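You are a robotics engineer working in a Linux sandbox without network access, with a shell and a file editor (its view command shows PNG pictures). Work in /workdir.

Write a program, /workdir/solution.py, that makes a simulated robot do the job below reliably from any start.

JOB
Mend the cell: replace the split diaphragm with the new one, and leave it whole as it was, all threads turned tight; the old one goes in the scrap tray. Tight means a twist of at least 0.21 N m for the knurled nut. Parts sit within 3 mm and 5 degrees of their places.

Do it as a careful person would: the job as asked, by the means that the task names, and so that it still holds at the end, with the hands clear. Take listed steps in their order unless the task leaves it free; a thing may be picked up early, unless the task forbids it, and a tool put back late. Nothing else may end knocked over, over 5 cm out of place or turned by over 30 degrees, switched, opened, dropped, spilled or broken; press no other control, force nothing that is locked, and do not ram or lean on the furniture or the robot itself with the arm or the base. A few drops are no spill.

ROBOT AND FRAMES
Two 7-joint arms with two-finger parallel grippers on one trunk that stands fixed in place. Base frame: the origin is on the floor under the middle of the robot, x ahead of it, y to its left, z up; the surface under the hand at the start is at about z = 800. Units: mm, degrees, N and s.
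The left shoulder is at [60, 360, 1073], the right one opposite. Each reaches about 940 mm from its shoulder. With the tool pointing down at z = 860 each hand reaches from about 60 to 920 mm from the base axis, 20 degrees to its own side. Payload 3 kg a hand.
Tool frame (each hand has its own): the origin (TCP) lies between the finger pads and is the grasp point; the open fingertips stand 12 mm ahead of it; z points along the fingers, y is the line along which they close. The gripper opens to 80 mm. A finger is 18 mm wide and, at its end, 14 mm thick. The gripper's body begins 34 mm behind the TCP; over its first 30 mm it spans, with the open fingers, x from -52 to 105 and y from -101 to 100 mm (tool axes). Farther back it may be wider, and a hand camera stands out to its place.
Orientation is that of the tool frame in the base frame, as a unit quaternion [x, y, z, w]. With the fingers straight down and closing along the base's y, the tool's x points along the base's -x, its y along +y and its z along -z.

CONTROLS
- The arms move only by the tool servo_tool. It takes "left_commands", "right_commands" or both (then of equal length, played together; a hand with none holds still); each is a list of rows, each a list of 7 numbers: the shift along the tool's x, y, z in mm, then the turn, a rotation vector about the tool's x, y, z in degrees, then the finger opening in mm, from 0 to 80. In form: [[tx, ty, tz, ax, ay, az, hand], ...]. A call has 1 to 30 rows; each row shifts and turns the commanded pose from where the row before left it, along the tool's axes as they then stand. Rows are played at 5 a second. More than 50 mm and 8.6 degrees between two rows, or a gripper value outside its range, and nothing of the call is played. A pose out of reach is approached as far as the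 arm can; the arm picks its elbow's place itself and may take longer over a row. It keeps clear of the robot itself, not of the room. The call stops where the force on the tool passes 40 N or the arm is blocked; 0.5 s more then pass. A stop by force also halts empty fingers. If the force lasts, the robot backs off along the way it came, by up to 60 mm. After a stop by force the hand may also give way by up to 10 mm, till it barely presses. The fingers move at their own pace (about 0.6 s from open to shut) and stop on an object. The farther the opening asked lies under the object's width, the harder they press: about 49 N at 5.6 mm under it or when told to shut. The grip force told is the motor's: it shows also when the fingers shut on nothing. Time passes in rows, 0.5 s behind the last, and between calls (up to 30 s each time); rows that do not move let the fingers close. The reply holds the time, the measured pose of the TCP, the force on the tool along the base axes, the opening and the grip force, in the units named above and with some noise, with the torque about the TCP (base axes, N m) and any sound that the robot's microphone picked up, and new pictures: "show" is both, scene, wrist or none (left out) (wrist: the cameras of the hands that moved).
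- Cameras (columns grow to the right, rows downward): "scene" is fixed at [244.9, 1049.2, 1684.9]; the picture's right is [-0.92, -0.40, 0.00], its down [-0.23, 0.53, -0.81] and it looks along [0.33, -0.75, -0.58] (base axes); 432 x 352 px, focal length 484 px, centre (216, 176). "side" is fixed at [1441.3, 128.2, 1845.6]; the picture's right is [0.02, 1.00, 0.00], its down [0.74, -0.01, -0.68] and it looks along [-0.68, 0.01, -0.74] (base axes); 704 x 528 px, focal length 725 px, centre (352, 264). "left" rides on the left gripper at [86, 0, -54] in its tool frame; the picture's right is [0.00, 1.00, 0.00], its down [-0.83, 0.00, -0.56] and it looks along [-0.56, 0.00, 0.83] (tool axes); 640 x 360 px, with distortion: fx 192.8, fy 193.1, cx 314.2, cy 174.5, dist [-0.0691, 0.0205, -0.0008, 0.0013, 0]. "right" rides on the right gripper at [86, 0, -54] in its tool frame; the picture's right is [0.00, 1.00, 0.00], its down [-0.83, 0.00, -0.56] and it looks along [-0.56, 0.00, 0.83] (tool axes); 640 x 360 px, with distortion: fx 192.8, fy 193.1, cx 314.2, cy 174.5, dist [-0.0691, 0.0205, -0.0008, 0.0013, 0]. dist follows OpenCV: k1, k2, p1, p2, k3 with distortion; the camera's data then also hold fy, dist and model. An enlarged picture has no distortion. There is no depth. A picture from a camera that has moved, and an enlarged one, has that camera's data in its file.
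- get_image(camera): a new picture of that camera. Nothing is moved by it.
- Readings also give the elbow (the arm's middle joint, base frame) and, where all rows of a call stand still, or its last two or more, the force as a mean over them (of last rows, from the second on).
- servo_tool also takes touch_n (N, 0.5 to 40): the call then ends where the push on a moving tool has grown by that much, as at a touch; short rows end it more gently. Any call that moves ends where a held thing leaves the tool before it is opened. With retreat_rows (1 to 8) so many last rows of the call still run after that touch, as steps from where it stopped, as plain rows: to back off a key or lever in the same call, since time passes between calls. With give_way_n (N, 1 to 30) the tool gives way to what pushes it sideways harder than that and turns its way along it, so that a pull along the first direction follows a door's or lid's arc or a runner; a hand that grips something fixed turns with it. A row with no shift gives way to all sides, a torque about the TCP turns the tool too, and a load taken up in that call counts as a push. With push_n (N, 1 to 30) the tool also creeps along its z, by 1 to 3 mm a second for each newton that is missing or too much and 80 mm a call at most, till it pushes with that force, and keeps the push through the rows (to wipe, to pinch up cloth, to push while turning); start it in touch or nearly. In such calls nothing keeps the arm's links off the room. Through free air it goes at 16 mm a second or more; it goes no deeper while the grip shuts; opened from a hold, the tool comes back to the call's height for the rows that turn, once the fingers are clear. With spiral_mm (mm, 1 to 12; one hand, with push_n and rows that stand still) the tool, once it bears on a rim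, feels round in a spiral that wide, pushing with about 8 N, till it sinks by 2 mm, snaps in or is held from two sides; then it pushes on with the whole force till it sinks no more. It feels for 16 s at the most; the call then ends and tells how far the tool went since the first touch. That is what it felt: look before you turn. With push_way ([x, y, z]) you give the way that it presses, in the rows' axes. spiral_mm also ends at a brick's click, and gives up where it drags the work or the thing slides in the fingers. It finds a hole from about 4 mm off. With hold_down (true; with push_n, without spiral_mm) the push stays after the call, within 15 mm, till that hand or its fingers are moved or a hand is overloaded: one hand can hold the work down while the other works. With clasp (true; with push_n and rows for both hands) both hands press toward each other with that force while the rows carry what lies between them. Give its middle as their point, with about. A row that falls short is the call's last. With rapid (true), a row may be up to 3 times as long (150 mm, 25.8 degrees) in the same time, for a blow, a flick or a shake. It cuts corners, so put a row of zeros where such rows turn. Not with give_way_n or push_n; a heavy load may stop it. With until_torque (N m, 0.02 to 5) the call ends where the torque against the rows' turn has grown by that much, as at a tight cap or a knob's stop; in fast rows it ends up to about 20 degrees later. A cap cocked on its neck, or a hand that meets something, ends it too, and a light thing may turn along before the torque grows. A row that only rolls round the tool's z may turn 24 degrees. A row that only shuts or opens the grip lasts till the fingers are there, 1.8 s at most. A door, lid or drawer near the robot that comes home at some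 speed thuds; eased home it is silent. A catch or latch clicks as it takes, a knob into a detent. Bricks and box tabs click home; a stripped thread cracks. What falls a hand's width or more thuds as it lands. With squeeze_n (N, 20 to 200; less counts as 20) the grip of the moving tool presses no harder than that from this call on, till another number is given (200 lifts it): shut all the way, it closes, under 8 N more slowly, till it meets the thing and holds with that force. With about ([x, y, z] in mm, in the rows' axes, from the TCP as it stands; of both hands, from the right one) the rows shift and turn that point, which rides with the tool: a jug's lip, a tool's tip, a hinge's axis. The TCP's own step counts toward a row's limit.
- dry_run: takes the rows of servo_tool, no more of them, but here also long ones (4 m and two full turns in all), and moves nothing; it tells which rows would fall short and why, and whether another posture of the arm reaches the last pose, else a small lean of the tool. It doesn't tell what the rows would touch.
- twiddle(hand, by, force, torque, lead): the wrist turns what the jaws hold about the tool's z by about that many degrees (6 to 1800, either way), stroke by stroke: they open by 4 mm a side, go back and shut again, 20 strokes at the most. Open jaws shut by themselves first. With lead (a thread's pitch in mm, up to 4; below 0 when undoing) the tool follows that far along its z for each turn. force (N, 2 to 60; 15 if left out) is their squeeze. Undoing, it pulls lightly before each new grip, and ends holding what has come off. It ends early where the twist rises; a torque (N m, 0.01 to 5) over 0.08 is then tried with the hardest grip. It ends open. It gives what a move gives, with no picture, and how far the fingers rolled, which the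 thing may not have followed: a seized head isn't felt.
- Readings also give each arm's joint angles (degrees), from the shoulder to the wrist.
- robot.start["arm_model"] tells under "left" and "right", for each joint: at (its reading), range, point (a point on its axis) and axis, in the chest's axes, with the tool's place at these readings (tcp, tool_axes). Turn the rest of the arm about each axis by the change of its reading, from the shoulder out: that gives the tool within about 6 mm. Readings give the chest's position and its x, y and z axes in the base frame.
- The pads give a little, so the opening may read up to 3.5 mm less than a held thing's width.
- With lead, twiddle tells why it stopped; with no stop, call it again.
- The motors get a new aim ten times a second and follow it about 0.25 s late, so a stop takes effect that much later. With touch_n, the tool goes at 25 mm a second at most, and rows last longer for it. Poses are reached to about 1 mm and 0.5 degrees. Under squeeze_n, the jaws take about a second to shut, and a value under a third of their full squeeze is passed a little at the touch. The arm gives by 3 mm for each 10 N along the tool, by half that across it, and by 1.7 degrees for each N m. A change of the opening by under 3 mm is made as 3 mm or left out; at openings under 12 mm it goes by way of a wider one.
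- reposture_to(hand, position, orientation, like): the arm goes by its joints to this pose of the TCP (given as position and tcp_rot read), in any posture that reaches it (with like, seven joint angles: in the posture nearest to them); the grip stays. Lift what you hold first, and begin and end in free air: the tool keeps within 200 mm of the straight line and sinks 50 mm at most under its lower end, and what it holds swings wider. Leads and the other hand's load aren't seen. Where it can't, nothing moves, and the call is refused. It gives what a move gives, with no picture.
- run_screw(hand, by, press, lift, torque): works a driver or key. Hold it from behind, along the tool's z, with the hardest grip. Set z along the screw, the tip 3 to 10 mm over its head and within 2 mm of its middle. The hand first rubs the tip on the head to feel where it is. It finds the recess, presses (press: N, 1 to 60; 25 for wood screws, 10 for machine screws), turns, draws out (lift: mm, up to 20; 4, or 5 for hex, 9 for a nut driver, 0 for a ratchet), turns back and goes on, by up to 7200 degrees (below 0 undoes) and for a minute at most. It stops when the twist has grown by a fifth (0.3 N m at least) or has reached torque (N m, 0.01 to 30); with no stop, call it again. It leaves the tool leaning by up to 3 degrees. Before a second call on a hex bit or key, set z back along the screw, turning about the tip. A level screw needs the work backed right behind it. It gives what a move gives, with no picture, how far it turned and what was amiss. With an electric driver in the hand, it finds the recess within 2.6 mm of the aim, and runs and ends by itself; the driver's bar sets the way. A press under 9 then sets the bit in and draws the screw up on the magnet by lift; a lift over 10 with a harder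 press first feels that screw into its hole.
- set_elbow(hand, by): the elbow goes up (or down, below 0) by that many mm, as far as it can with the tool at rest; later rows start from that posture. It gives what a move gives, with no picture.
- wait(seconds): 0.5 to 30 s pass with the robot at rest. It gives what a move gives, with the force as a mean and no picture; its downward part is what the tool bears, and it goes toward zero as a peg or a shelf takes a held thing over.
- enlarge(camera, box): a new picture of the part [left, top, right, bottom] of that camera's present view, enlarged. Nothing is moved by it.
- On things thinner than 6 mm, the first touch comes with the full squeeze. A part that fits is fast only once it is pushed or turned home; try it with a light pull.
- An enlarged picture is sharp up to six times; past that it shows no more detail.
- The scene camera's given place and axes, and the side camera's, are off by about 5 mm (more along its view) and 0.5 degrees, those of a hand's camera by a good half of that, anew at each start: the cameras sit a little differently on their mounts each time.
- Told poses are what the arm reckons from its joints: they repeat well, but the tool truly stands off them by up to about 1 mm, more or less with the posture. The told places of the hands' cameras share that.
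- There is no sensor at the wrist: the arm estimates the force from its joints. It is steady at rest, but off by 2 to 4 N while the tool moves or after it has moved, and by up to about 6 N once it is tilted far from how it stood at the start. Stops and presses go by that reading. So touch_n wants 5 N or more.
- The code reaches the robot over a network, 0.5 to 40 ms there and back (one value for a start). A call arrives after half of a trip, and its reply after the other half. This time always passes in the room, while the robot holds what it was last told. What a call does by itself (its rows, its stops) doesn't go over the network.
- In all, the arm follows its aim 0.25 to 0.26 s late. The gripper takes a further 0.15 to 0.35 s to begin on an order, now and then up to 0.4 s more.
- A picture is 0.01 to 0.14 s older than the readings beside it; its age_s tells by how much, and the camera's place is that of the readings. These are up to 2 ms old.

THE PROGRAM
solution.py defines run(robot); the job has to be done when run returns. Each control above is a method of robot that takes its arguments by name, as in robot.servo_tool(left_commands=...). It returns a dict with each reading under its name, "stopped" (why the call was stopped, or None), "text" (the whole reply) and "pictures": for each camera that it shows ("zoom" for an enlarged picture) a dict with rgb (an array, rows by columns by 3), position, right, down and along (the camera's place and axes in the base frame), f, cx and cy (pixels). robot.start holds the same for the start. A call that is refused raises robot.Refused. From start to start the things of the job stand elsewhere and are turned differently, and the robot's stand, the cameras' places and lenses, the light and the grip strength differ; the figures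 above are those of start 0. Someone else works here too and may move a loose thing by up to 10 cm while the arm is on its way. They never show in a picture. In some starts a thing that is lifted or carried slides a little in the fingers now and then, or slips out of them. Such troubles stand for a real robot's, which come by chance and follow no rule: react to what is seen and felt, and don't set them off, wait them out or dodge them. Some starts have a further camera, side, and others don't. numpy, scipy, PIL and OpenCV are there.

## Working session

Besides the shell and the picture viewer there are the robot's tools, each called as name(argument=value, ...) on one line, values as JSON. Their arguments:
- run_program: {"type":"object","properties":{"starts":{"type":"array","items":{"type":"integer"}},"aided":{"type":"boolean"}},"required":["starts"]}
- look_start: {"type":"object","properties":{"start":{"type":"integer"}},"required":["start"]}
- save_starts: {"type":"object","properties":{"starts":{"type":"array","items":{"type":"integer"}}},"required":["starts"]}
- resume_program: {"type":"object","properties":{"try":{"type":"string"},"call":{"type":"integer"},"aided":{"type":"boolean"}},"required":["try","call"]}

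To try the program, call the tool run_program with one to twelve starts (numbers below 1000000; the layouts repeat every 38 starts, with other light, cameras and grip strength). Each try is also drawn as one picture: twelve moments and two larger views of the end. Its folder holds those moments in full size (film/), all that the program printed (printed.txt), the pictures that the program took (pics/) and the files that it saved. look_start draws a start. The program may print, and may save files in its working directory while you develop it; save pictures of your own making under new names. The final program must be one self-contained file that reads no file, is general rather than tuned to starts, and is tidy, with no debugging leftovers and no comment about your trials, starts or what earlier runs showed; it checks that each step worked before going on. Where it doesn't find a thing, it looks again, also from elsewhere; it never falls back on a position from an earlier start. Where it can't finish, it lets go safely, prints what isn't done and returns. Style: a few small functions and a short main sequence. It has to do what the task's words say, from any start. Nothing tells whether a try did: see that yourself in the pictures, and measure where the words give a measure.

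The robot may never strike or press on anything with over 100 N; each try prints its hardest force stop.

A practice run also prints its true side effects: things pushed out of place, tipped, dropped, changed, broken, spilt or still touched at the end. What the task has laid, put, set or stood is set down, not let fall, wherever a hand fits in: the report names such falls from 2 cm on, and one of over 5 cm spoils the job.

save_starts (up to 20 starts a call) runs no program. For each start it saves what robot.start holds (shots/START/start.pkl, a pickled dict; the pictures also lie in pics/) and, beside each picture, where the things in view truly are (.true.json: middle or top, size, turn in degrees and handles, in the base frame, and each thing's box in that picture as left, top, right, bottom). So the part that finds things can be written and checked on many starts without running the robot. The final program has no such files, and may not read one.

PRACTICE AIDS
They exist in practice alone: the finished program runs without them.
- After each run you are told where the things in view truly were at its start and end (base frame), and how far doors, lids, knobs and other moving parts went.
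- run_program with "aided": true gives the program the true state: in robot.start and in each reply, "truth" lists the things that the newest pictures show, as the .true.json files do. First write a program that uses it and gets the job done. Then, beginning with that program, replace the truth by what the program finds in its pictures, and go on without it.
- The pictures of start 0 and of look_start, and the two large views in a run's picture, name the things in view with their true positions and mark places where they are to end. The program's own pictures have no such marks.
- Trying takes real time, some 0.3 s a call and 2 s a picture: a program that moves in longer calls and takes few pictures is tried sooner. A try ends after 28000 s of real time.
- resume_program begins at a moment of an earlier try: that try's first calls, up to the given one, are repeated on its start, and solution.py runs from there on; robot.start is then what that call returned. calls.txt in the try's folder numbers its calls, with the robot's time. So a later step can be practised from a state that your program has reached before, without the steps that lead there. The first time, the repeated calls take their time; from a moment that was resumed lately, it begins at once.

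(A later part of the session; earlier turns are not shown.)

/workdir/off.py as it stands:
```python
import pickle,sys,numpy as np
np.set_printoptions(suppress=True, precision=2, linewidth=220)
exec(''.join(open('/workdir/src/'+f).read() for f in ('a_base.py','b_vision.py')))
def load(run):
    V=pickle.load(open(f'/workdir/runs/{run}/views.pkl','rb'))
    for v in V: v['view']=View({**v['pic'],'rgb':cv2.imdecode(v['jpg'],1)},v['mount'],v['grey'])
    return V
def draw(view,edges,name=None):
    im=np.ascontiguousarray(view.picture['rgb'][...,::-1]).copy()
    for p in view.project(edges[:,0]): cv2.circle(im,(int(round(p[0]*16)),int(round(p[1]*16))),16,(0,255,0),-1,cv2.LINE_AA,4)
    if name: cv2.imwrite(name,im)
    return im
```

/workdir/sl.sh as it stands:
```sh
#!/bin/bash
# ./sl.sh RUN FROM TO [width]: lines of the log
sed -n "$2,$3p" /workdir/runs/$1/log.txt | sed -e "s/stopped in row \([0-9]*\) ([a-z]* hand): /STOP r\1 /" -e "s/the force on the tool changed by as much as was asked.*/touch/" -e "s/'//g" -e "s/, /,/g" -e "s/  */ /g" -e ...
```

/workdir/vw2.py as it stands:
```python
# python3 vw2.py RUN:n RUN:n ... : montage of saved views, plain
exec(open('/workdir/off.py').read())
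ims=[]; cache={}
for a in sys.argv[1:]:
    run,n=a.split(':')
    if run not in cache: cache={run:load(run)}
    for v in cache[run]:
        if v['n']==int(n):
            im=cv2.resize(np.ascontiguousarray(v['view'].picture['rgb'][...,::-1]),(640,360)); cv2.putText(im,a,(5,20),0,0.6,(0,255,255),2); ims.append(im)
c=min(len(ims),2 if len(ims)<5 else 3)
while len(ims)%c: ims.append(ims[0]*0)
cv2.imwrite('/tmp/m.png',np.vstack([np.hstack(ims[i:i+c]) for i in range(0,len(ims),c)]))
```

run_program(starts=[8361,8365,8367,8368,8369,8370,8373,8379,8382,8387,8392,8397], aided=true)

```text
start 8361: the program ran to its end; ended at 1409 s after 728 calls; force stops 0; side effects: none; picture: runs/062_start8361/film.png
truly, at the start (base frame, mm): new diaphragm middle [594.0, -94.0, 805.0], turned 33.0 degrees; clamp flange middle [661.0, 33.0, 869.0], turned -92.0 degrees; knurled nut middle [702.0, 32.0, 876.0], turned -92.0 degrees; knurled nut middle [619.0, -12.0, 876.0], turned -92.0 degrees; knurled nut middle [623.0, 82.0, 876.0], turned -92.0 degrees; split diaphragm middle [648.0, 34.0, 852.0], turned -92.0 degrees; scrap tray top [614.0, -295.0, 803.0], turned -92.0 degrees; scrap tray middle [614.0, -295.0, 815.0], turned -92.0 degrees; retest tray middle [550.0, -608.0, 817.0], turned -94.0 degrees
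truly, at the end (base frame, mm): new diaphragm middle [647.0, 34.0, 852.0], turned 45.0 degrees; clamp flange middle [661.0, 33.0, 869.0], turned -92.0 degrees; knurled nut middle [702.0, 32.0, 876.0], turned -75.0 degrees; knurled nut middle [619.0, -12.0, 876.0], turned -73.0 degrees; knurled nut middle [623.0, 82.0, 876.0], turned 20.0 degrees; split diaphragm middle [614.0, -297.0, 809.0], turned 9.0 degrees; scrap tray top [616.0, -296.0, 803.0], turned -93.0 degrees; retest tray middle [550.0, -608.0, 817.0], turned -94.0 degrees; scrap tray middle [616.0, -296.0, 815.0], turned -93.0 degrees
truly, parts that move: lab balance tare button slides from 0 (shut) to 2 (open) mm: -0 at the start, -0 to -0 on the way, -0 at the end
A try to take a nut off failed: the nut slipped out of the fingers.
A try to take a nut off failed: the nut slipped out of the fingers.
A try to scrap the split diaphragm failed: the split diaphragm slipped out of the fingers.
A try to fit the new diaphragm failed: the new diaphragm slipped out of the fingers.
A try to fit the new diaphragm failed: the new diaphragm slipped out of the fingers.
A try to fit the new diaphragm failed: the new diaphragm slipped out of the fingers.
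A nut is tight: it withstood 0.40 N m.
A nut is tight: it withstood 0.45 N m.
A nut is tight: it withstood 0.46 N m.
The cell is mended.

start 8365: the program ran to its end; ended at 1446 s after 758 calls; force stops 0; side effects: none; picture: runs/062_start8365/film.png
truly, at the start (base frame, mm): new diaphragm middle [581.0, -31.0, 805.0], turned 121.0 degrees; clamp flange middle [730.0, 36.0, 869.0], turned -94.0 degrees; knurled nut middle [771.0, 34.0, 876.0], turned -94.0 degrees; knurled nut middle [687.0, -8.0, 876.0], turned -94.0 degrees; knurled nut middle [693.0, 86.0, 876.0], turned -94.0 degrees; split diaphragm middle [717.0, 37.0, 852.0], turned -94.0 degrees; scrap tray top [675.0, -291.0, 803.0], turned -94.0 degrees; scrap tray middle [675.0, -291.0, 815.0], turned -94.0 degrees
truly, at the end (base frame, mm): new diaphragm middle [717.0, 37.0, 852.0], turned 130.0 degrees; clamp flange middle [731.0, 37.0, 869.0], turned -94.0 degrees; knurled nut middle [771.0, 34.0, 876.0], turned 31.0 degrees; knurled nut middle [687.0, -8.0, 876.0], turned -22.0 degrees; knurled nut middle [693.0, 86.0, 876.0], turned -65.0 degrees; split diaphragm middle [673.0, -290.0, 809.0], turned -40.0 degrees; scrap tray top [672.0, -288.0, 803.0], turned -94.0 degrees; retest tray middle [604.0, -602.0, 817.0], turned -96.0 degrees
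truly, parts that move: lab balance tare button slides from 0 (shut) to 2 (open) mm: -0 at the start, -0 to -0 on the way, -0 at the end
A try to lift the flange off failed: the flange slipped out of the fingers.
A try to lift the flange off failed: the flange slipped out of the fingers.
A try to scrap the split diaphragm failed: the split diaphragm slipped out of the fingers.
A try to scrap the split diaphragm failed: the split diaphragm slipped out of the fingers.
A try to screw a nut on failed: the nut slipped out of the fingers.
A try to screw a nut on failed: the fingers missed the nut.
A try to screw a nut on failed: the nut slipped out of the fingers.
A nut is tight: it withstood 0.44 N m.
A nut is tight: it withstood 0.39 N m.
A nut is tight: it withstood 0.42 N m.
The cell is mended.

start 8367: the program ran to its end; ended at 1227 s after 669 calls; force stops 0; side effects: none; picture: runs/062_start8367/film.png
truly, at the start (base frame, mm): new diaphragm middle [864.0, 149.0, 805.0], turned 16.0 degrees; clamp flange middle [796.0, 294.0, 869.0], turned -83.0 degrees; knurled nut middle [836.0, 299.0, 876.0], turned -83.0 degrees; knurled nut middle [761.0, 243.0, 876.0], turned -83.0 degrees; knurled nut middle [750.0, 336.0, 876.0], turned -83.0 degrees; split diaphragm middle [782.0, 293.0, 852.0], turned -83.0 degrees; scrap tray top [692.0, 34.0, 803.0], turned -20.0 degrees; scrap tray middle [692.0, 34.0, 815.0], turned -20.0 degrees; retest tray middle [791.0, -356.0, 817.0], turned -85.0 degrees
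truly, at the end (base frame, mm): new diaphragm middle [783.0, 293.0, 852.0], turned -19.0 degrees; clamp flange middle [796.0, 294.0, 869.0], turned -83.0 degrees; knurled nut middle [836.0, 299.0, 876.0], turned -48.0 degrees; knurled nut middle [761.0, 243.0, 876.0], turned -61.0 degrees; knurled nut middle [750.0, 336.0, 876.0], turned 165.0 degrees; split diaphragm middle [692.0, 34.0, 809.0], turned -147.0 degrees; scrap tray top [693.0, 34.0, 803.0], turned -20.0 degrees
A try to take a nut off failed: the nut slipped out of the fingers.
A try to take a nut off failed: the nut slipped out of the fingers.
A try to fit the flange failed: the flange slipped out of the fingers.
A try to fit the flange failed: the flange is not where it was expected.
A try to fit the flange failed: the flange slipped out of the fingers.
A try to screw a nut on failed: the nut slipped out of the fingers.
A try to screw a nut on failed: the nut slipped out of the fingers.
A nut is tight: it withstood 0.39 N m.
A nut is tight: it withstood 0.39 N m.
A nut is tight: it withstood 0.45 N m.
The cell is mended.

start 8368: the program ran to its end; ended at 1067 s after 600 calls; force stops 0; side effects: none; picture: runs/062_start8368/film.png
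truly, at the start (base frame, mm): new diaphragm middle [760.0, 81.0, 805.0], turned 66.0 degrees; clamp flange middle [655.0, 111.0, 869.0], turned -90.0 degrees; knurled nut middle [695.0, 111.0, 876.0], turned -90.0 degrees; knurled nut middle [614.0, 64.0, 876.0], turned -90.0 degrees; knurled nut middle [615.0, 158.0, 876.0], turned -90.0 degrees; split diaphragm middle [641.0, 111.0, 852.0], turned -90.0 degrees; scrap tray top [620.0, -219.0, 803.0], turned -90.0 degrees; scrap tray middle [620.0, -219.0, 815.0], turned -90.0 degrees; leaflet middle [926.0, 10.0, 933.0], turned -90.0 degrees
truly, at the end (base frame, mm): new diaphragm middle [641.0, 111.0, 852.0], turned 52.0 degrees; clamp flange middle [655.0, 110.0, 869.0], turned -90.0 degrees; knurled nut middle [695.0, 111.0, 876.0], turned -138.0 degrees; knurled nut middle [614.0, 64.0, 876.0], turned -143.0 degrees; knurled nut middle [615.0, 158.0, 876.0], turned 48.0 degrees; split diaphragm middle [619.0, -219.0, 809.0], turned -90.0 degrees; scrap tray top [620.0, -219.0, 803.0], turned -90.0 degrees; retest tray middle [569.0, -534.0, 817.0], turned -92.0 degrees
truly, parts that move: lab balance tare button slides from 0 (shut) to 2 (open) mm: -0 at the start, -0 to -0 on the way, -0 at the end
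A try to take a nut off failed: the nut slipped out of the fingers.
A try to take a nut off failed: the fingers missed the nut.
A try to take a nut off failed: the nut slipped out of the fingers.
A try to lift the flange off failed: the flange slipped out of the fingers.
A try to scrap the split diaphragm failed: the split diaphragm slipped out of the fingers.
A try to screw a nut on failed: the nut has moved.
A nut is tight: it withstood 0.41 N m.
A nut is tight: it withstood 0.41 N m.
A nut is tight: it withstood 0.50 N m.
The cell is mended.

start 8369: the program ran to its end; ended at 1461 s after 899 calls; force stops 0; side effects: none; picture: runs/062_start8369/film.png
truly, at the start (base frame, mm): new diaphragm middle [784.0, -139.0, 805.0], turned 30.0 degrees; clamp flange middle [763.0, 44.0, 869.0], turned -93.0 degrees; knurled nut middle [804.0, 41.0, 876.0], turned -93.0 degrees; knurled nut middle [720.0, -1.0, 876.0], turned -93.0 degrees; knurled nut middle [725.0, 92.0, 876.0], turned -93.0 degrees; split diaphragm middle [750.0, 44.0, 852.0], turned -93.0 degrees; scrap tray top [711.0, -284.0, 803.0], turned -93.0 degrees; scrap tray middle [711.0, -284.0, 815.0], turned -93.0 degrees; retest tray middle [644.0, -596.0, 817.0], turned -95.0 degrees
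truly, at the end (base frame, mm): new diaphragm middle [749.0, 44.0, 852.0], turned -155.0 degrees; clamp flange middle [763.0, 44.0, 869.0], turned -93.0 degrees; knurled nut middle [804.0, 41.0, 876.0], turned 8.0 degrees; knurled nut middle [720.0, -1.0, 876.0], turned -73.0 degrees; knurled nut middle [725.0, 92.0, 876.0], turned -67.0 degrees; split diaphragm middle [713.0, -284.0, 809.0], turned -70.0 degrees; scrap tray top [712.0, -284.0, 803.0], turned -93.0 degrees; retest tray middle [644.0, -596.0, 817.0], turned -95.0 degrees
truly, parts that move: lab balance tare button slides from 0 (shut) to 2 (open) mm: -0 at the start, -0 to -0 on the way, -0 at the end
A try to take a nut off failed: the nut slipped out of the fingers.
A try to scrap the split diaphragm failed: the split diaphragm slipped out of the fingers.
A try to fit the new diaphragm failed: the new diaphragm slipped out of the fingers.
A try to fit the new diaphragm failed: the new diaphragm slipped out of the fingers.
A try to fit the new diaphragm failed: the new diaphragm is not where it was expected.
A try to fit the new diaphragm failed: the new diaphragm slipped out of the fingers.
A try to fit the new diaphragm failed: the new diaphragm slipped out of the fingers.
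A try to fit the new diaphragm failed: the new diaphragm does not sit right.
A try to tighten a nut failed: a nut does not come tight.
A try to tighten a nut failed: a nut does not come tight.
A try to tighten a nut failed: a nut does not come tight.
A nut is tight: it withstood 0.44 N m.
A nut is tight: it withstood 0.42 N m.
A nut is tight: it withstood 0.50 N m.
The cell is mended.

start 8370: the program ran to its end; ended at 1146 s after 641 calls; force stops 0; side effects: none; picture: runs/062_start8370/film.png
truly, at the start (base frame, mm): new diaphragm middle [767.0, -14.0, 805.0], turned -69.0 degrees; clamp flange middle [663.0, 67.0, 869.0], turned -87.0 degrees; knurled nut middle [704.0, 69.0, 876.0], turned -87.0 degrees; knurled nut middle [625.0, 18.0, 876.0], turned -87.0 degrees; knurled nut middle [621.0, 112.0, 876.0], turned -87.0 degrees; split diaphragm middle [650.0, 66.0, 852.0], turned -87.0 degrees; scrap tray top [645.0, -264.0, 803.0], turned -87.0 degrees; scrap tray middle [645.0, -264.0, 815.0], turned -87.0 degrees
truly, at the end (base frame, mm): new diaphragm middle [650.0, 66.0, 852.0], turned 140.0 degrees; clamp flange middle [664.0, 66.0, 869.0], turned -87.0 degrees; knurled nut middle [704.0, 69.0, 876.0], turned -74.0 degrees; knurled nut middle [625.0, 18.0, 876.0], turned -84.0 degrees; knurled nut middle [621.0, 112.0, 876.0], turned 26.0 degrees; split diaphragm middle [645.0, -264.0, 809.0], turned -98.0 degrees; scrap tray top [646.0, -264.0, 803.0], turned -87.0 degrees; retest tray middle [610.0, -581.0, 817.0], turned -89.0 degrees
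truly, parts that move: lab balance tare button slides from 0 (shut) to 2 (open) mm: -0 at the start, -0 to -0 on the way, -0 at the end
A try to take a nut off failed: the nut slipped out of the fingers.
A try to take a nut off failed: the nut slipped out of the fingers.
A try to lift the flange off failed: the flange slipped out of the fingers.
A try to lift the flange off failed: the flange slipped out of the fingers.
A try to scrap the split diaphragm failed: the split diaphragm slipped out of the fingers.
A try to fit the flange failed: the flange slipped out of the fingers.
A nut is tight: it withstood 0.46 N m.
A nut is tight: it withstood 0.50 N m.
A nut is tight: it withstood 0.43 N m.
The cell is mended.

start 8373: the program ran to its end; ended at 1999 s after 753 calls; force stops 0; side effects: diaphragm split on the floor; diaphragm split was dropped, not set down; picture: runs/062_start8373/film.png
truly, at the start (base frame, mm): new diaphragm middle [828.0, -98.0, 805.0], turned 167.0 degrees; clamp flange middle [711.0, 103.0, 869.0], turned -91.0 degrees; knurled nut middle [752.0, 103.0, 876.0], turned -91.0 degrees; knurled nut middle [670.0, 57.0, 876.0], turned -91.0 degrees; knurled nut middle [671.0, 150.0, 876.0], turned -91.0 degrees; split diaphragm middle [698.0, 103.0, 852.0], turned -91.0 degrees; scrap tray top [579.0, -166.0, 803.0], turned -179.0 degrees; scrap tray middle [579.0, -166.0, 815.0], turned -179.0 degrees; retest tray middle [619.0, -541.0, 817.0], turned -93.0 degrees
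truly, at the end (base frame, mm): 
A try to take a nut off failed: the nut slipped out of the fingers.
A try to take a nut off failed: the nut slipped out of the fingers.
A try to take a nut off failed: the nut slipped out of the fingers.
A try to take a nut off failed: the nut slipped out of the fingers.
A try to scrap the split diaphragm failed: the split diaphragm slipped out of the fingers.
A try to scrap the split diaphragm failed: the split diaphragm slipped out of the fingers.
A try to scrap the split diaphragm failed: the split diaphragm slipped out of the fingers.
A try to scrap the split diaphragm failed: the split diaphragm is nowhere to be seen.
A try to scrap the split diaphragm failed: the split diaphragm is nowhere to be seen.
A try to scrap the split diaphragm failed: the split diaphragm is nowhere to be seen.
A try to scrap the split diaphragm failed: the split diaphragm is nowhere to be seen.
A try to scrap the split diaphragm failed: the split diaphragm is nowhere to be seen.
A try to scrap the split diaphragm failed: the split diaphragm is nowhere to be seen.
A try to scrap the split diaphragm failed: the split diaphragm is nowhere to be seen.
Not done: scrap the split diaphragm, and all steps after it.

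start 8379: the program ran to its end; ended at 1246 s after 540 calls; force stops 0; side effects: none; picture: runs/062_start8379/film.png
truly, at the start (base frame, mm): new diaphragm middle [806.0, -14.0, 805.0], turned 27.0 degrees; clamp flange middle [726.0, 160.0, 869.0], turned -89.0 degrees; knurled nut middle [766.0, 161.0, 876.0], turned -89.0 degrees; knurled nut middle [686.0, 113.0, 876.0], turned -89.0 degrees; knurled nut middle [684.0, 206.0, 876.0], turned -89.0 degrees; split diaphragm middle [712.0, 160.0, 852.0], turned -89.0 degrees; scrap tray top [663.0, -60.0, 803.0], turned 159.0 degrees; scrap tray middle [663.0, -60.0, 815.0], turned 159.0 degrees; retest tray middle [654.0, -486.0, 817.0], turned -91.0 degrees
truly, at the end (base frame, mm): new diaphragm middle [806.0, -14.0, 805.0], turned 27.0 degrees; clamp flange middle [736.0, 410.0, 810.0], turned -91.0 degrees; knurled nut middle [623.0, 311.0, 810.0], turned -54.0 degrees; knurled nut middle [621.0, 379.0, 810.0], turned -113.0 degrees; knurled nut middle [693.0, 310.0, 810.0], turned -165.0 degrees; split diaphragm middle [681.0, 20.0, 826.0], turned 166.0 degrees; scrap tray top [670.0, -49.0, 803.0], turned 166.0 degrees; retest tray middle [654.0, -486.0, 817.0], turned -91.0 degrees
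A try to take a nut off failed: the nut slipped out of the fingers.
A try to lift the flange off failed: the flange slipped out of the fingers.
A try to scrap the split diaphragm failed: the split diaphragm slipped out of the fingers.
A try to scrap the split diaphragm failed: the fingers missed the split diaphragm.
A try to scrap the split diaphragm failed: the fingers missed the split diaphragm.
A try to scrap the split diaphragm failed: the fingers missed the split diaphragm.
A try to scrap the split diaphragm failed: the fingers missed the split diaphragm.
A try to scrap the split diaphragm failed: the fingers missed the split diaphragm.
A try to scrap the split diaphragm failed: the fingers missed the split diaphragm.
A try to scrap the split diaphragm failed: the fingers missed the split diaphragm.
A try to scrap the split diaphragm failed: the fingers missed the split diaphragm.
A try to scrap the split diaphragm failed: the fingers missed the split diaphragm.
Not done: scrap the split diaphragm, and all steps after it.

start 8382: the program ran to its end; ended at 1235 s after 691 calls; force stops 0; side effects: none; picture: runs/062_start8382/film.png
truly, at the start (base frame, mm): new diaphragm middle [505.0, -74.0, 805.0], turned 134.0 degrees; clamp flange middle [656.0, 76.0, 869.0], turned -92.0 degrees; knurled nut middle [697.0, 75.0, 876.0], turned -92.0 degrees; knurled nut middle [615.0, 31.0, 876.0], turned -92.0 degrees; knurled nut middle [617.0, 124.0, 876.0], turned -92.0 degrees; split diaphragm middle [643.0, 77.0, 852.0], turned -92.0 degrees; scrap tray top [671.0, -132.0, 803.0], turned -163.0 degrees; scrap tray middle [671.0, -132.0, 815.0], turned -163.0 degrees
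truly, at the end (base frame, mm): new diaphragm middle [643.0, 77.0, 852.0], turned 49.0 degrees; clamp flange middle [656.0, 76.0, 869.0], turned -92.0 degrees; knurled nut middle [697.0, 75.0, 876.0], turned -179.0 degrees; knurled nut middle [615.0, 31.0, 876.0], turned -73.0 degrees; knurled nut middle [617.0, 124.0, 876.0], turned -76.0 degrees; split diaphragm middle [671.0, -132.0, 809.0], turned -110.0 degrees; scrap tray top [671.0, -132.0, 803.0], turned -163.0 degrees; retest tray middle [555.0, -566.0, 817.0], turned -94.0 degrees
A try to take a nut off failed: the nut slipped out of the fingers.
A try to fit the new diaphragm failed: the fingers missed the new diaphragm.
A try to fit the new diaphragm failed: the new diaphragm slipped out of the fingers.
A try to fit the new diaphragm failed: the new diaphragm slipped out of the fingers.
A try to fit the new diaphragm failed: the new diaphragm slipped out of the fingers.
A try to fit the new diaphragm failed: the new diaphragm slipped out of the fingers.
A try to fit the new diaphragm failed: the new diaphragm does not come free.
A try to fit the new diaphragm failed: the new diaphragm slipped out of the fingers.
A nut is tight: it withstood 0.41 N m.
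A nut is tight: it withstood 0.40 N m.
A nut is tight: it withstood 0.55 N m.
The cell is mended.

start 8387: the program ran to its end; ended at 1470 s after 777 calls; force stops 0; side effects: none; picture: runs/062_start8387/film.png
truly, at the start (base frame, mm): new diaphragm middle [820.0, -61.0, 805.0], turned 1.0 degrees; clamp flange middle [746.0, 68.0, 869.0], turned -88.0 degrees; knurled nut middle [787.0, 70.0, 876.0], turned -88.0 degrees; knurled nut middle [708.0, 20.0, 876.0], turned -88.0 degrees; knurled nut middle [704.0, 113.0, 876.0], turned -88.0 degrees; split diaphragm middle [733.0, 67.0, 852.0], turned -88.0 degrees; scrap tray top [726.0, -263.0, 803.0], turned -88.0 degrees; scrap tray middle [726.0, -263.0, 815.0], turned -88.0 degrees
truly, at the end (base frame, mm): new diaphragm middle [733.0, 67.0, 852.0], turned 2.0 degrees; clamp flange middle [747.0, 68.0, 869.0], turned -88.0 degrees; knurled nut middle [787.0, 70.0, 876.0], turned -69.0 degrees; knurled nut middle [708.0, 20.0, 876.0], turned -91.0 degrees; knurled nut middle [704.0, 113.0, 876.0], turned 15.0 degrees; split diaphragm middle [726.0, -263.0, 809.0], turned -94.0 degrees; scrap tray top [726.0, -263.0, 803.0], turned -88.0 degrees
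truly, parts that move: lab balance tare button slides from 0 (shut) to 2 (open) mm: -0 at the start, -0 to -0 on the way, -0 at the end
A try to fit the flange failed: the flange slipped out of the fingers.
A try to screw a nut on failed: the nut slipped out of the fingers.
A try to screw a nut on failed: the nut slipped out of the fingers.
A try to screw a nut on failed: the nut slipped out of the fingers.
A try to screw a nut on failed: the nut slipped out of the fingers.
A try to screw a nut on failed: the nut slipped out of the fingers.
A try to screw a nut on failed: the nut slipped out of the fingers.
A try to screw a nut on failed: the nut slipped out of the fingers.
A nut is tight: it withstood 0.47 N m.
A nut is tight: it withstood 0.43 N m.
A nut is tight: it withstood 0.44 N m.
The cell is mended.

start 8392: the program ran to its end; ended at 1293 s after 498 calls; force stops 0; side effects: burst nut on the floor; picture: runs/062_start8392/film.png
truly, at the start (base frame, mm): new diaphragm middle [834.0, -62.0, 805.0], turned -133.0 degrees; clamp flange middle [755.0, 111.0, 869.0], turned -86.0 degrees; knurled nut middle [796.0, 115.0, 876.0], turned -86.0 degrees; knurled nut middle [719.0, 62.0, 876.0], turned -86.0 degrees; knurled nut middle [711.0, 155.0, 876.0], turned -86.0 degrees; split diaphragm middle [742.0, 110.0, 852.0], turned -86.0 degrees; scrap tray top [664.0, -132.0, 803.0], turned -34.0 degrees; scrap tray middle [664.0, -132.0, 815.0], turned -34.0 degrees
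truly, at the end (base frame, mm): 
A try to take a nut off failed: the nut slipped out of the fingers.
A try to take a nut off failed: the nut slipped out of the fingers.
A try to take a nut off failed: the nut slipped out of the fingers.
A try to take a nut off failed: the nut is nowhere to be seen.
A try to take a nut off failed: the nut is nowhere to be seen.
A try to take a nut off failed: the nut is nowhere to be seen.
A try to take a nut off failed: the nut is nowhere to be seen.
A try to take a nut off failed: the nut is nowhere to be seen.
A try to take a nut off failed: the nut is nowhere to be seen.
A try to take a nut off failed: the nut is nowhere to be seen.
A try to take a nut off failed: the nut is nowhere to be seen.
A try to take a nut off failed: the nut is nowhere to be seen.
Not done: take a nut off, and all steps after it.

start 8397: the program ran to its end; ended at 1555 s after 911 calls; force stops 0; side effects: none; picture: runs/062_start8397/film.png
truly, at the start (base frame, mm): new diaphragm middle [604.0, -85.0, 805.0], turned -174.0 degrees; clamp flange middle [745.0, -4.0, 869.0], turned -96.0 degrees; knurled nut middle [786.0, -9.0, 876.0], turned -96.0 degrees; knurled nut middle [700.0, -46.0, 876.0], turned -96.0 degrees; knurled nut middle [711.0, 46.0, 876.0], turned -96.0 degrees; split diaphragm middle [732.0, -3.0, 852.0], turned -96.0 degrees; scrap tray top [704.0, -287.0, 803.0], turned 12.0 degrees; scrap tray middle [704.0, -287.0, 815.0], turned 12.0 degrees
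truly, at the end (base frame, mm): new diaphragm middle [732.0, -3.0, 852.0], turned 151.0 degrees; clamp flange middle [746.0, -4.0, 869.0], turned -96.0 degrees; knurled nut middle [786.0, -9.0, 876.0], turned -72.0 degrees; knurled nut middle [700.0, -46.0, 876.0], turned -73.0 degrees; knurled nut middle [711.0, 46.0, 876.0], turned -77.0 degrees; split diaphragm middle [703.0, -286.0, 809.0], turned 139.0 degrees; scrap tray top [704.0, -287.0, 803.0], turned 12.0 degrees; retest tray middle [591.0, -636.0, 817.0], turned -98.0 degrees
truly, parts that move: lab balance tare button slides from 0 (shut) to 2 (open) mm: -0 at the start, -0 to -0 on the way, -0 at the end
A try to take a nut off failed: the nut slipped out of the fingers.
A try to lift the flange off failed: the flange slipped out of the fingers.
A try to lift the flange off failed: the flange slipped out of the fingers.
A try to lift the flange off failed: the flange slipped out of the fingers.
A try to lift the flange off failed: the flange slipped out of the fingers.
A try to scrap the split diaphragm failed: the split diaphragm slipped out of the fingers.
A try to scrap the split diaphragm failed: the split diaphragm does not come free.
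A try to scrap the split diaphragm failed: the split diaphragm slipped out of the fingers.
A try to fit the new diaphragm failed: the new diaphragm slipped out of the fingers.
A try to screw a nut on failed: the nut slipped out of the fingers.
A try to tighten a nut failed: a nut does not come tight.
A nut is tight: it withstood 0.51 N m.
A nut is tight: it withstood 0.39 N m.
A nut is tight: it withstood 0.42 N m.
The cell is mended.
```

```bash
cd /workdir && for r in 062_start8373 062_start8392 062_start8379; do echo "== $r"; grep -n "DROP\|SETBACK\|TRUTH\|SIGHT.* 2 near" runs/$r/log.txt | cut -c1-210 | awk '!/TRUTH/ || prev!~/TRUTH/ {print} {prev=$0}' | head -34; done
```

```text
== 062_start8373
36:  81.7 SIGHT #40 new diaphragm 2 near [823.78 -93.04 807.  ] -> OK mid [828.52 -98.   805.78] tilt [  1. 165.] yaw 179 q97% e11 rival 166 7.6 [('new diaph', [828.0, -98.0, 805.0], 0)]
122: 265.3 SETBACK the nut slipped out of the fingers
127: 271.9 TRUTH [('knurled n', [608.0, 254.0, 810.0], 0), ('knurled n', [670.0, 57.0, 876.0], 0), ('knurled n', [671.0, 150.0, 884.0], 0)]
131: 277.6 SIGHT #131 nut 2 near [684.28 149.96 871.  ] -> OK mid [671.36 150.21 883.25] tilt [  0. 168.] yaw 251 q88% e14 rival 27 7.3 [('knurled n', [671.0, 150.0, 884.0], 0)]
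149: 314.2 DROP nut at [-26.48  46.84 909.2 ]
152: 316.0 SETBACK the nut slipped out of the fingers
157: 322.6 TRUTH [('knurled n', [608.0, 254.0, 810.0], 0), ('knurled n', [670.0, 57.0, 876.0], 0), ('knurled n', [671.0, 150.0, 884.0], 0)]
163: 330.1 SIGHT #161 nut 2 near [684.28 149.96 871.  ] -> OK mid [671.29 150.31 883.89] tilt [0. 8.] yaw 131 q88% e14 rival 27 7.5 [('knurled n', [671.0, 150.0, 884.0], 0)]
182: 369.0 DROP nut at [-24.88  77.44 916.8 ]
185: 370.8 SETBACK the nut slipped out of the fingers
189: 376.0 TRUTH [('knurled n', [608.0, 254.0, 810.0], 0), ('knurled n', [670.0, 57.0, 876.0], 0), ('knurled n', [542.0, 109.0, 813.0], 90)]
193: 381.8 SIGHT #189 nut 2 near [540.28 107.96 816.  ] -> OK mid [542.22 109.38 812.88] tilt [90. 58.] yaw 49 q74% e14 rival 142 6.3 [('knurled n', [542.0, 109.0, 813.0], 90)]
233: 472.9 DROP nut at [-21.48 109.44 879.2 ]
236: 474.8 SETBACK the nut slipped out of the fingers
240: 479.9 TRUTH [('knurled n', [608.0, 254.0, 810.0], 0), ('knurled n', [678.0, 216.0, 810.0], 0), ('knurled n', [542.0, 109.0, 813.0], 90)]
244: 486.2 SIGHT #237 nut 2 near [678.28 215.96 816.  ] -> OK mid [677.31 215.94 810.1 ] tilt [   0. -156.] yaw 37 q90% e14 rival 27 8.6 [('knurled n', [678.0, 216.0, 810.0], 0)]
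274: 551.0 DROP split diaphragm at [-30.58 -68.26 909.9 ]
277: 552.8 SETBACK the split diaphragm slipped out of the fingers
281: 565.2 TRUTH []
289: 576.7 SIGHT #279 split diaphragm 2 near [609.28 -27.04 807.  ] -> OK mid [608.8  -28.54 804.26] tilt [179. -27.] yaw 55 q84% e14 rival 1 10.5 []
311: 641.1 DROP split diaphragm at [-198.38   -9.86  998.9 ]
314: 643.5 SETBACK the split diaphragm slipped out of the fingers
318: 654.6 TRUTH [('new diaph', [828.0, -98.0, 805.0], 0), ('split dia', [615.0, 345.0, 817.0], 151)]
328: 669.3 SIGHT #316 split diaphragm 2 near [615.28 349.46 807.  ] -> OK mid [616.02 345.25 816.53] tilt [150. 177.] yaw 169 q89% e15 rival 165 11.5 [('split dia', [615.0, 345.0, 817.0], 151)]
349: 726.2 DROP split diaphragm at [-198.48 -146.36  999.3 ]
352: 727.8 SETBACK the split diaphragm slipped out of the fingers
358: 741.2 TRUTH []
366: 753.5 SIGHT #352 split diaphragm 2 near [681.28  25.46 862.  ] -> NONE mid [688.73  48.26 875.04] tilt [107. -92.] yaw 267 q38% e6 rival 74 4.2 []
370: 767.4 SIGHT #357 split diaphragm 2 near [754.78  32.96 807.  ] -> NONE mid [740.37  29.41 830.01] tilt [122. -82.] yaw 282 q30% e4 rival 58 3.3 []
373: 779.9 SIGHT #361 split diaphragm 2 near [784.78  34.46 807.  ] -> NONE mid [783.24  59.03 834.07] tilt [98. -1.] yaw 348 q41% e4 rival 126 3.2 []
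375: 793.6 TRUTH []
379: 800.3 SIGHT #367 split diaphragm 2 near [628.78 172.46 807.  ] -> NONE mid [615.56 172.32 828.04] tilt [121.  -6.] yaw 0 q32% e4 rival 123 4.0 []
382: 814.8 SIGHT #371 split diaphragm 2 near [696.28 143.96 862.  ] -> NONE mid [702.1  152.2  854.49] tilt [124.  84.] yaw 78 q35% e6 rival 121 4.8 []
385: 828.7 SIGHT #375 split diaphragm 2 near [751.78 170.96 807.  ] -> NONE mid [733.21 178.58 827.63] tilt [ 72. -91.] yaw 267 q47% e5 rival 139 3.7 []
== 062_start8392
35:  77.5 SIGHT #39 new diaphragm 2 near [828.8  -59.22 807.  ] -> OK mid [834.23 -62.19 805.59] tilt [   1. -163.] yaw 64 q98% e12 rival 172 8.4 [('new diaph', [834.0, -62.0, 805.0], 0)]
78: 177.5 DROP nut at [-78.2  128.22 906.7 ]
81: 179.2 SETBACK the nut slipped out of the fingers
85: 184.3 TRUTH [('knurled n', [664.0, 238.0, 810.0], 0), ('knurled n', [719.0, 62.0, 876.0], 0), ('knurled n', [711.0, 155.0, 876.0], 0)]
89: 190.3 SIGHT #89 nut 2 near [663.8  237.78 816.  ] -> OK mid [664.14 238.07 809.9 ] tilt [   0. -160.] yaw 141 q90% e14 rival 178 7.7 [('knurled n', [664.0, 238.0, 810.0], 0)]
129: 280.4 DROP nut at [-140.4   160.12  859.7 ]
132: 282.2 SETBACK the nut slipped out of the fingers
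136: 287.4 TRUTH [('knurled n', [664.0, 238.0, 810.0], 0), ('knurled n', [719.0, 62.0, 876.0], 0), ('knurled n', [626.0, 264.0, 812.0], 59)]
140: 293.4 SIGHT #137 nut 2 near [621.8  266.28 816.  ] -> OK mid [626.21 264.09 812.66] tilt [  60. -154.] yaw 201 q78% e12 rival 176 5.8 [('knurled n', [626.0, 264.0, 812.0], 59)]
179: 383.0 DROP nut at [-35.6   33.82 920.6 ]
182: 384.8 SETBACK the nut slipped out of the fingers
186: 389.9 TRUTH []
190: 396.6 SIGHT #184 nut 2 near [747.8   18.78 816.  ] -> NONE mid [765.55  30.03 825.68] tilt [77. 98.] yaw 96 q24% e4 rival 87 3.5 []
193: 412.6 SIGHT #188 nut 2 near [713.3   47.28 871.  ] -> OK mid [718.65  61.43 855.82] tilt [ 1. 79.] yaw 282 q57% e9 rival 39 6.7 []
195: 425.6 TRUTH []
199: 432.3 SIGHT #194 nut 2 near [765.8   26.28 816.  ] -> NONE mid [764.82  28.7  831.4 ] tilt [ 95. 102.] yaw 105 q22% e4 rival 65 3.4 []
202: 447.8 SIGHT #198 nut 2 near [680.3  228.78 816.  ] -> NONE mid [664.13 237.93 809.61] tilt [   0. -157.] yaw 42 q88% e14 rival 26 8.5 []
205: 463.3 SIGHT #202 nut 2 near [668.3  257.28 816.  ] -> NONE mid [664.26 238.05 809.71] tilt [   1. -172.] yaw 162 q92% e14 rival 178 7.4 []
207: 477.4 TRUTH []
211: 483.6 SIGHT #208 nut 2 near [746.3   39.78 816.  ] -> NONE mid [725.97  39.39 817.8 ] tilt [58. -8.] yaw 357 q25% e4 rival 71 4.0 []
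214: 499.7 SIGHT #212 nut 2 near [728.3   33.78 871.  ] -> NONE mid [720.66  59.28 856.98] tilt [ 20. -59.] yaw 282 q47% e7 rival 68 4.1 []
216: 513.7 TRUTH []
220: 520.1 SIGHT #218 nut 2 near [636.8  282.78 816.  ] -> NONE mid [626.01 264.16 812.96] tilt [  59. -154.] yaw 192 q78% e13 rival 70 5.9 []
222: 536.2 TRUTH []
233: 553.3 SIGHT #229 nut 2 near [758.3    2.28 816.  ] -> NONE mid [761.57  23.82 825.66] tilt [ 176. -145.] yaw 42 q16% e3 rival 91 2.9 []
236: 571.4 TRUTH []
240: 578.2 SIGHT #236 nut 2 near [648.8  249.78 816.  ] -> NONE mid [664.18 237.84 809.59] tilt [  1. -41.] yaw 282 q91% e14 rival 178 7.7 []
241: 578.2 SETBACK the nut is nowhere to be seen
245: 594.0 TRUTH []
264: 619.4 SIGHT #255 nut 2 near [764.3   35.28 816.  ] -> NONE mid [758.65  56.72 837.04] tilt [101. -74.] yaw 282 q23% e4 rival 92 3.5 []
267: 635.7 TRUTH []
276: 644.7 SETBACK the nut is nowhere to be seen
280: 649.6 TRUTH []
289: 661.4 SIGHT #275 nut 2 near [680.3  228.78 816.  ] -> NONE mid [664.16 238.16 809.51] tilt [   1. -173.] yaw 282 q86% e13 rival 29 7.6 []
== 062_start8379
34:  71.4 SIGHT #38 new diaphragm 2 near [805.16 -12.26 807.  ] -> OK mid [805.97 -13.34 805.39] tilt [   0. -161.] yaw 1 q97% e12 rival 168 7.6 [('new diaph', [806.0, -14.0, 805.0], 0)]
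74: 160.7 DROP nut at [-45.36 103.96 931.4 ]
77: 162.5 SETBACK the nut slipped out of the fingers
81: 167.3 TRUTH [('knurled n', [676.0, 262.0, 810.0], 0), ('knurled n', [686.0, 113.0, 876.0], 0), ('knurled n', [684.0, 206.0, 876.0], 0)]
85: 173.4 SIGHT #85 nut 2 near [676.16 262.24 816.  ] -> OK mid [675.6  262.01 810.03] tilt [   0. -102.] yaw 195 q86% e13 rival 26 7.8 [('knurled n', [676.0, 262.0, 810.0], 0)]
200: 397.1 DROP flange at [ -0.26  -0.74 886.4 ]
203: 398.9 SETBACK the flange slipped out of the fingers
207: 404.6 TRUTH [('clamp fla', [725.0, 161.0, 869.0], 0)]
211: 410.2 SIGHT #206 flange 2 near [713.66 160.24 872.  ] -> OK mid [711.51 160.29 868.52] tilt [   0. -150.] yaw 2 q75% e20 rival 26 11.5 [('clamp fla', [725.0, 161.0, 869.0], 0)]
238: 462.0 DROP split diaphragm at [ -29.36 -129.34  876.8 ]
241: 463.9 SETBACK the split diaphragm slipped out of the fingers
243: 466.4 TRUTH [('new diaph', [806.0, -14.0, 805.0], 0), ('split dia', [676.0, 15.0, 825.0], 57)]
251: 477.9 SIGHT #244 split diaphragm 2 near [650.66 223.24 807.  ] -> NONE mid [647.83 232.37 826.88] tilt [118.  96.] yaw 107 q27% e5 rival 108 4.1 []
254: 491.3 SIGHT #248 split diaphragm 2 near [692.66  17.74 807.  ] -> OK mid [675.9   15.08 825.4 ] tilt [  57. -111.] yaw 251 q86% e10 rival 125 9.0 [('split dia', [676.0, 15.0, 825.0], 57)]
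264: 518.9 SETBACK the fingers missed the split diaphragm
267: 530.2 TRUTH [('new diaph', [806.0, -14.0, 805.0], 0), ('split dia', [676.0, 14.0, 826.0], 58)]
276: 542.3 SIGHT #269 split diaphragm 2 near [647.66 223.24 807.  ] -> NONE mid [632.57 210.38 831.5 ] tilt [ 91. 179.] yaw 537 q33% e6 rival 91 4.3 []
279: 556.1 SIGHT #273 split diaphragm 2 near [692.66  19.24 807.  ] -> OK mid [676.18  14.52 825.59] tilt [  58. -111.] yaw 251 q87% e10 rival 123 8.5 [('split dia', [676.0, 14.0, 826.0], 58)]
290: 586.0 SETBACK the fingers missed the split diaphragm
293: 597.2 TRUTH [('new diaph', [806.0, -14.0, 805.0], 0), ('split dia', [677.0, 13.0, 826.0], 62)]
301: 608.6 SIGHT #294 split diaphragm 2 near [650.66 223.24 807.  ] -> NONE mid [632.98 208.15 828.98] tilt [ 93. 180.] yaw 537 q34% e6 rival 89 5.2 []
304: 621.4 SIGHT #298 split diaphragm 2 near [692.66  14.74 807.  ] -> OK mid [676.85  12.77 825.68] tilt [  62. -111.] yaw 251 q87% e10 rival 119 9.5 [('split dia', [677.0, 13.0, 826.0], 62)]
314: 650.2 SETBACK the fingers missed the split diaphragm
317: 661.5 TRUTH [('new diaph', [806.0, -14.0, 805.0], 0), ('split dia', [677.0, 12.0, 826.0], 63)]
326: 673.9 SIGHT #319 split diaphragm 2 near [647.66 223.24 807.  ] -> NONE mid [630.1  207.34 826.57] tilt [ 91. 179.] yaw 537 q38% e6 rival 111 4.1 []
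329: 687.3 SIGHT #323 split diaphragm 2 near [692.66  14.74 807.  ] -> OK mid [676.78  12.54 825.92] tilt [  63. -110.] yaw 251 q85% e10 rival 118 9.6 [('split dia', [677.0, 12.0, 826.0], 63)]
339: 707.5 SETBACK the fingers missed the split diaphragm
341: 711.2 TRUTH [('new diaph', [806.0, -14.0, 805.0], 0), ('split dia', [679.0, 13.0, 826.0], 66)]
349: 722.3 SIGHT #342 split diaphragm 2 near [649.16 223.24 807.  ] -> NONE mid [633.65 204.3  832.34] tilt [ 98. 177.] yaw 537 q34% e6 rival 90 4.2 []
352: 735.0 SIGHT #346 split diaphragm 2 near [697.16  19.24 807.  ] -> NONE mid [678.93  11.14 825.99] tilt [  89. -118.] yaw 599 q49% e7 rival 123 6.7 [('split dia', [679.0, 13.0, 826.0], 66)]
355: 747.0 SIGHT #350 split diaphragm 2 near [641.66  91.24 807.  ] -> NONE mid [653.2   91.69 825.25] tilt [133.  63.] yaw 423 q22% e4 rival 44 3.5 []
357: 757.0 TRUTH [('new diaph', [806.0, -14.0, 805.0], 0), ('split dia', [679.0, 13.0, 826.0], 66)]
361: 763.5 SIGHT #356 split diaphragm 2 near [670.16   5.74 807.  ] -> OK mid [679.54  13.31 825.95] tilt [  66. -111.] yaw 251 q73% e9 rival 115 6.4 [('split dia', [679.0, 13.0, 826.0], 66)]
371: 783.5 SETBACK the fingers missed the split diaphragm
```

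```bash
cd /workdir && ./sl.sh 062_start8379 254 265 200; ./sl.sh 062_start8379 280 291 200; echo; ./sl.sh 062_start8392 174 196 200; python3 vw2.py 062_start8379:248 062_start8392:188 062_start8392:187 062_start8379:247
```

```text
 491.3 SIGHT #248 split diaphragm 2 near [692.66 17.74 807. ] -> OK mid [675.9 15.08 825.4 ] tilt [ 57. -111.] yaw 251 q86% e10 rival 125 9.0 [(split dia,[676.0,15.0,825.0],57)]
 505.1 #249 l 24 {} p [378.9,504.1,1129.2] F [0.1,-0.2,1.4] o 79.9 0.0 j [-20,-38,-3,146,-2,72,-22] 
 510.6 #250 r 25 {} p [676.0,15.0,891.6] F [0.6,0.0,2.0] o 79.9 0.0 j [22,42,11,84,-9,55,17] 
 511.7 #251 r 1 {} p [676.0,15.0,891.7] F [0.5,-0.1,2.0] o 68.1 0.1 j [22,42,11,84,-9,55,17] 
 511.7 SIGHT #252 split diaphragm 1 near [677.55 19.4 828.38] -> OK mid [675.89 15.11 825.95] tilt [ 56. -111.] yaw 251 q72% e5 [(split dia,[676.0,15.0,825.0],57)]
 514.6 #253 r 11 {touch_n: 8} p [676.4,14.9,843.9] F [0.5,-0.7,1.8] o 68.1 0.1 j [23,47,11,84,-10,50,18] 
 515.7 #254 r 3 {touch_n: 8} p [676.1,14.9,835.9] F [0.0,0.9,2.0] o 68.1 0.1 j [23,47,10,84,-10,50,18] 
 516.6 #255 r 2 {touch_n: 8} p [675.4,14.1,830.9] F [0.8,-0.1,1.3] o 68.1 0.0 j [23,48,10,84,-10,49,18] 
 517.8 #256 r 1 {squeeze_n: 45} p [675.3,14.2,830.9] F [0.9,-0.1,1.3] o 45.1 0.0 j [23,48,10,84,-10,49,18] 
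 518.9 #257 r 1 {} p [675.3,14.1,830.9] F [0.9,-0.1,1.3] o 68.1 0.1 j [23,48,10,84,-10,49,18] 
 518.9 SETBACK the fingers missed the split diaphragm
 524.8 #258 r 27 {} p [380.6,-504.1,1131.8] F [0.1,-0.2,1.0] o 68.1 0.1 j [-6,-39,-14,145,-10,74,-15] 
 566.8 #274 set_elbow l p [692.7,19.2,936.6] F [-0.1,-0.2,0.9] j [20,38,10,83,-8,59,-41]
 572.2 #275 l 24 {} p [381.0,504.6,1130.4] F [-2.1,-0.6,1.2] o 79.9 0.1 j [-9,-38,-13,145,-8,73,-17] 
 577.7 #276 r 25 {} p [676.3,14.9,891.4] F [0.3,-1.1,0.9] o 79.9 0.1 j [22,42,12,84,-10,55,17] 
 578.8 #277 r 1 {} p [676.3,14.9,891.4] F [0.3,-1.1,0.9] o 68.1 0.0 j [22,42,12,84,-10,55,17] 
 578.8 SIGHT #278 split diaphragm 1 near [677.82 18.89 828.49] -> OK mid [676.91 14.41 824.57] tilt [ 58. -110.] yaw 251 q73% e5 [(split dia,[676.0,14.0,826.0],58)]
 581.6 #279 r 11 {touch_n: 8} p [676.7,14.1,843.7] F [1.6,-0.7,3.5] o 68.1 0.0 j [22,47,11,84,-10,50,18] 
 582.8 #280 r 3 {touch_n: 8} p [675.6,15.2,835.8] F [0.7,-0.2,2.4] o 68.1 0.0 j [23,47,11,84,-10,50,18] 
 583.7 #281 r 2 {touch_n: 8} p [675.8,13.0,831.0] F [0.3,0.5,1.8] o 68.1 0.0 j [23,48,11,84,-10,49,18] 
 584.8 #282 r 1 {squeeze_n: 45} p [675.9,13.0,831.0] F [0.4,0.4,1.9] o 45.1 0.1 j [23,48,11,84,-10,49,18] 
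 586.0 #283 r 1 {} p [675.9,13.0,831.0] F [0.4,0.4,1.8] o 68.1 0.1 j [23,48,11,84,-10,49,18] 
 586.0 SETBACK the fingers missed the split diaphragm
 591.9 #284 r 27 {} p [382.1,-504.4,1131.9] F [1.3,0.3,1.9] o 68.1 0.0 j [-7,-38,-14,144,-9,74,-15] 

 374.0 #170 l 14 {} p [718.2,62.0,894.0] F [-0.8,-0.8,1.4] o 36.2 0.0 j [-3,49,37,82,-31,60,-170] 
 375.3 #171 l 1 {squeeze_n: 200} p [718.4,62.1,894.1] F [1.1,1.3,1.8] o 26.2 34.3 j [-3,49,37,82,-31,60,-170] 
 378.4 #172 l 12 {rapid: True} p [718.3,60.6,898.0] F [0.8,-1.1,-0.8] o 26.2 34.5 j [33,42,-11,83,9,56,86] 
 380.1 #173 l 6 {touch_n: 10} p [718.6,61.6,917.6] F [0.2,-0.3,-0.1] o 26.2 34.8 j [33,41,-11,82,8,58,86] 
 383.0 #174 l 10 {} p [706.2,144.1,921.3] F [-0.6,-1.3,-0.1] o 33.3 0.2 j [26,32,-8,95,6,52,58] 
 383.0 DROP nut at [-35.6 33.82 920.6 ]
 383.7 #175 l 1 {} p [705.9,144.1,932.9] F [0.2,-2.0,0.7] o 33.3 0.2 j [26,31,-8,95,5,54,58] [heard: thud]
 384.8 #176 l 1 {} p [705.9,144.1,932.9] F [0.7,-2.0,0.5] o 18.2 0.1 j [26,32,-8,95,5,54,58] 
 384.8 SETBACK the nut slipped out of the fingers
 386.3 #177 l 1 {} p [705.9,144.1,932.9] F [0.6,-1.9,0.2] o 80.0 0.0 j [26,32,-8,95,5,54,58] 
 387.0 #178 r 1 {} p [379.0,-503.6,1130.4] F [-1.0,1.5,-1.9] o 80.0 0.0 j [10,-44,-27,145,-19,76,-6] 
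 389.9 #179 l 12 {rapid: True} p [606.4,144.4,1101.6] F [-1.1,-0.9,1.7] o 80.0 0.0 j [25,6,-4,107,0,68,21] 
 389.9 TRUTH []
 389.9 LIKELY #180 nut [array([747.8 , 18.78,810. ]),array([713.3 , 47.28,865. ])]
 393.8 #181 l 14 {} p [748.9,18.7,940.5] F [0.1,0.0,1.6] o 80.0 0.0 j [28,49,-3,63,2,67,44] 
 396.6 #183 l 11 {rapid: True} p [748.1,18.8,940.8] F [-1.3,-1.1,0.3] o 80.0 0.0 j [19,50,12,63,-10,68,-41] 
 396.6 SIGHT #184 nut 2 near [747.8 18.78 816. ] -> NONE mid [765.55 30.03 825.68] tilt [77. 98.] yaw 96 q24% e4 rival 87 3.5 []
 409.8 #185 l 12 {rapid: True} p [712.7,47.2,995.7] F [-0.6,-1.2,2.0] o 80.0 0.1 j [29,36,-4,78,3,66,44] 
 412.6 #187 l 11 {rapid: True} p [713.6,47.4,995.2] F [0.0,-2.7,1.9] o 80.0 0.0 j [18,36,11,78,-7,67,-41] 
 412.6 SIGHT #188 nut 2 near [713.3 47.28 871. ] -> OK mid [718.65 61.43 855.82] tilt [ 1. 79.] yaw 282 q57% e9 rival 39 6.7 []
 425.6 #189 l 12 {rapid: True} p [521.6,31.4,1100.9] F [-0.2,-2.1,1.5] o 80.0 0.0 j [27,2,9,112,0,66,36] 
 425.6 TRUTH []
 425.6 LIKELY #190 nut [array([765.8 , 26.28,810. ]),array([680.3 ,228.78,810. ]),array([668.3 ,257.28,810. ])]
```

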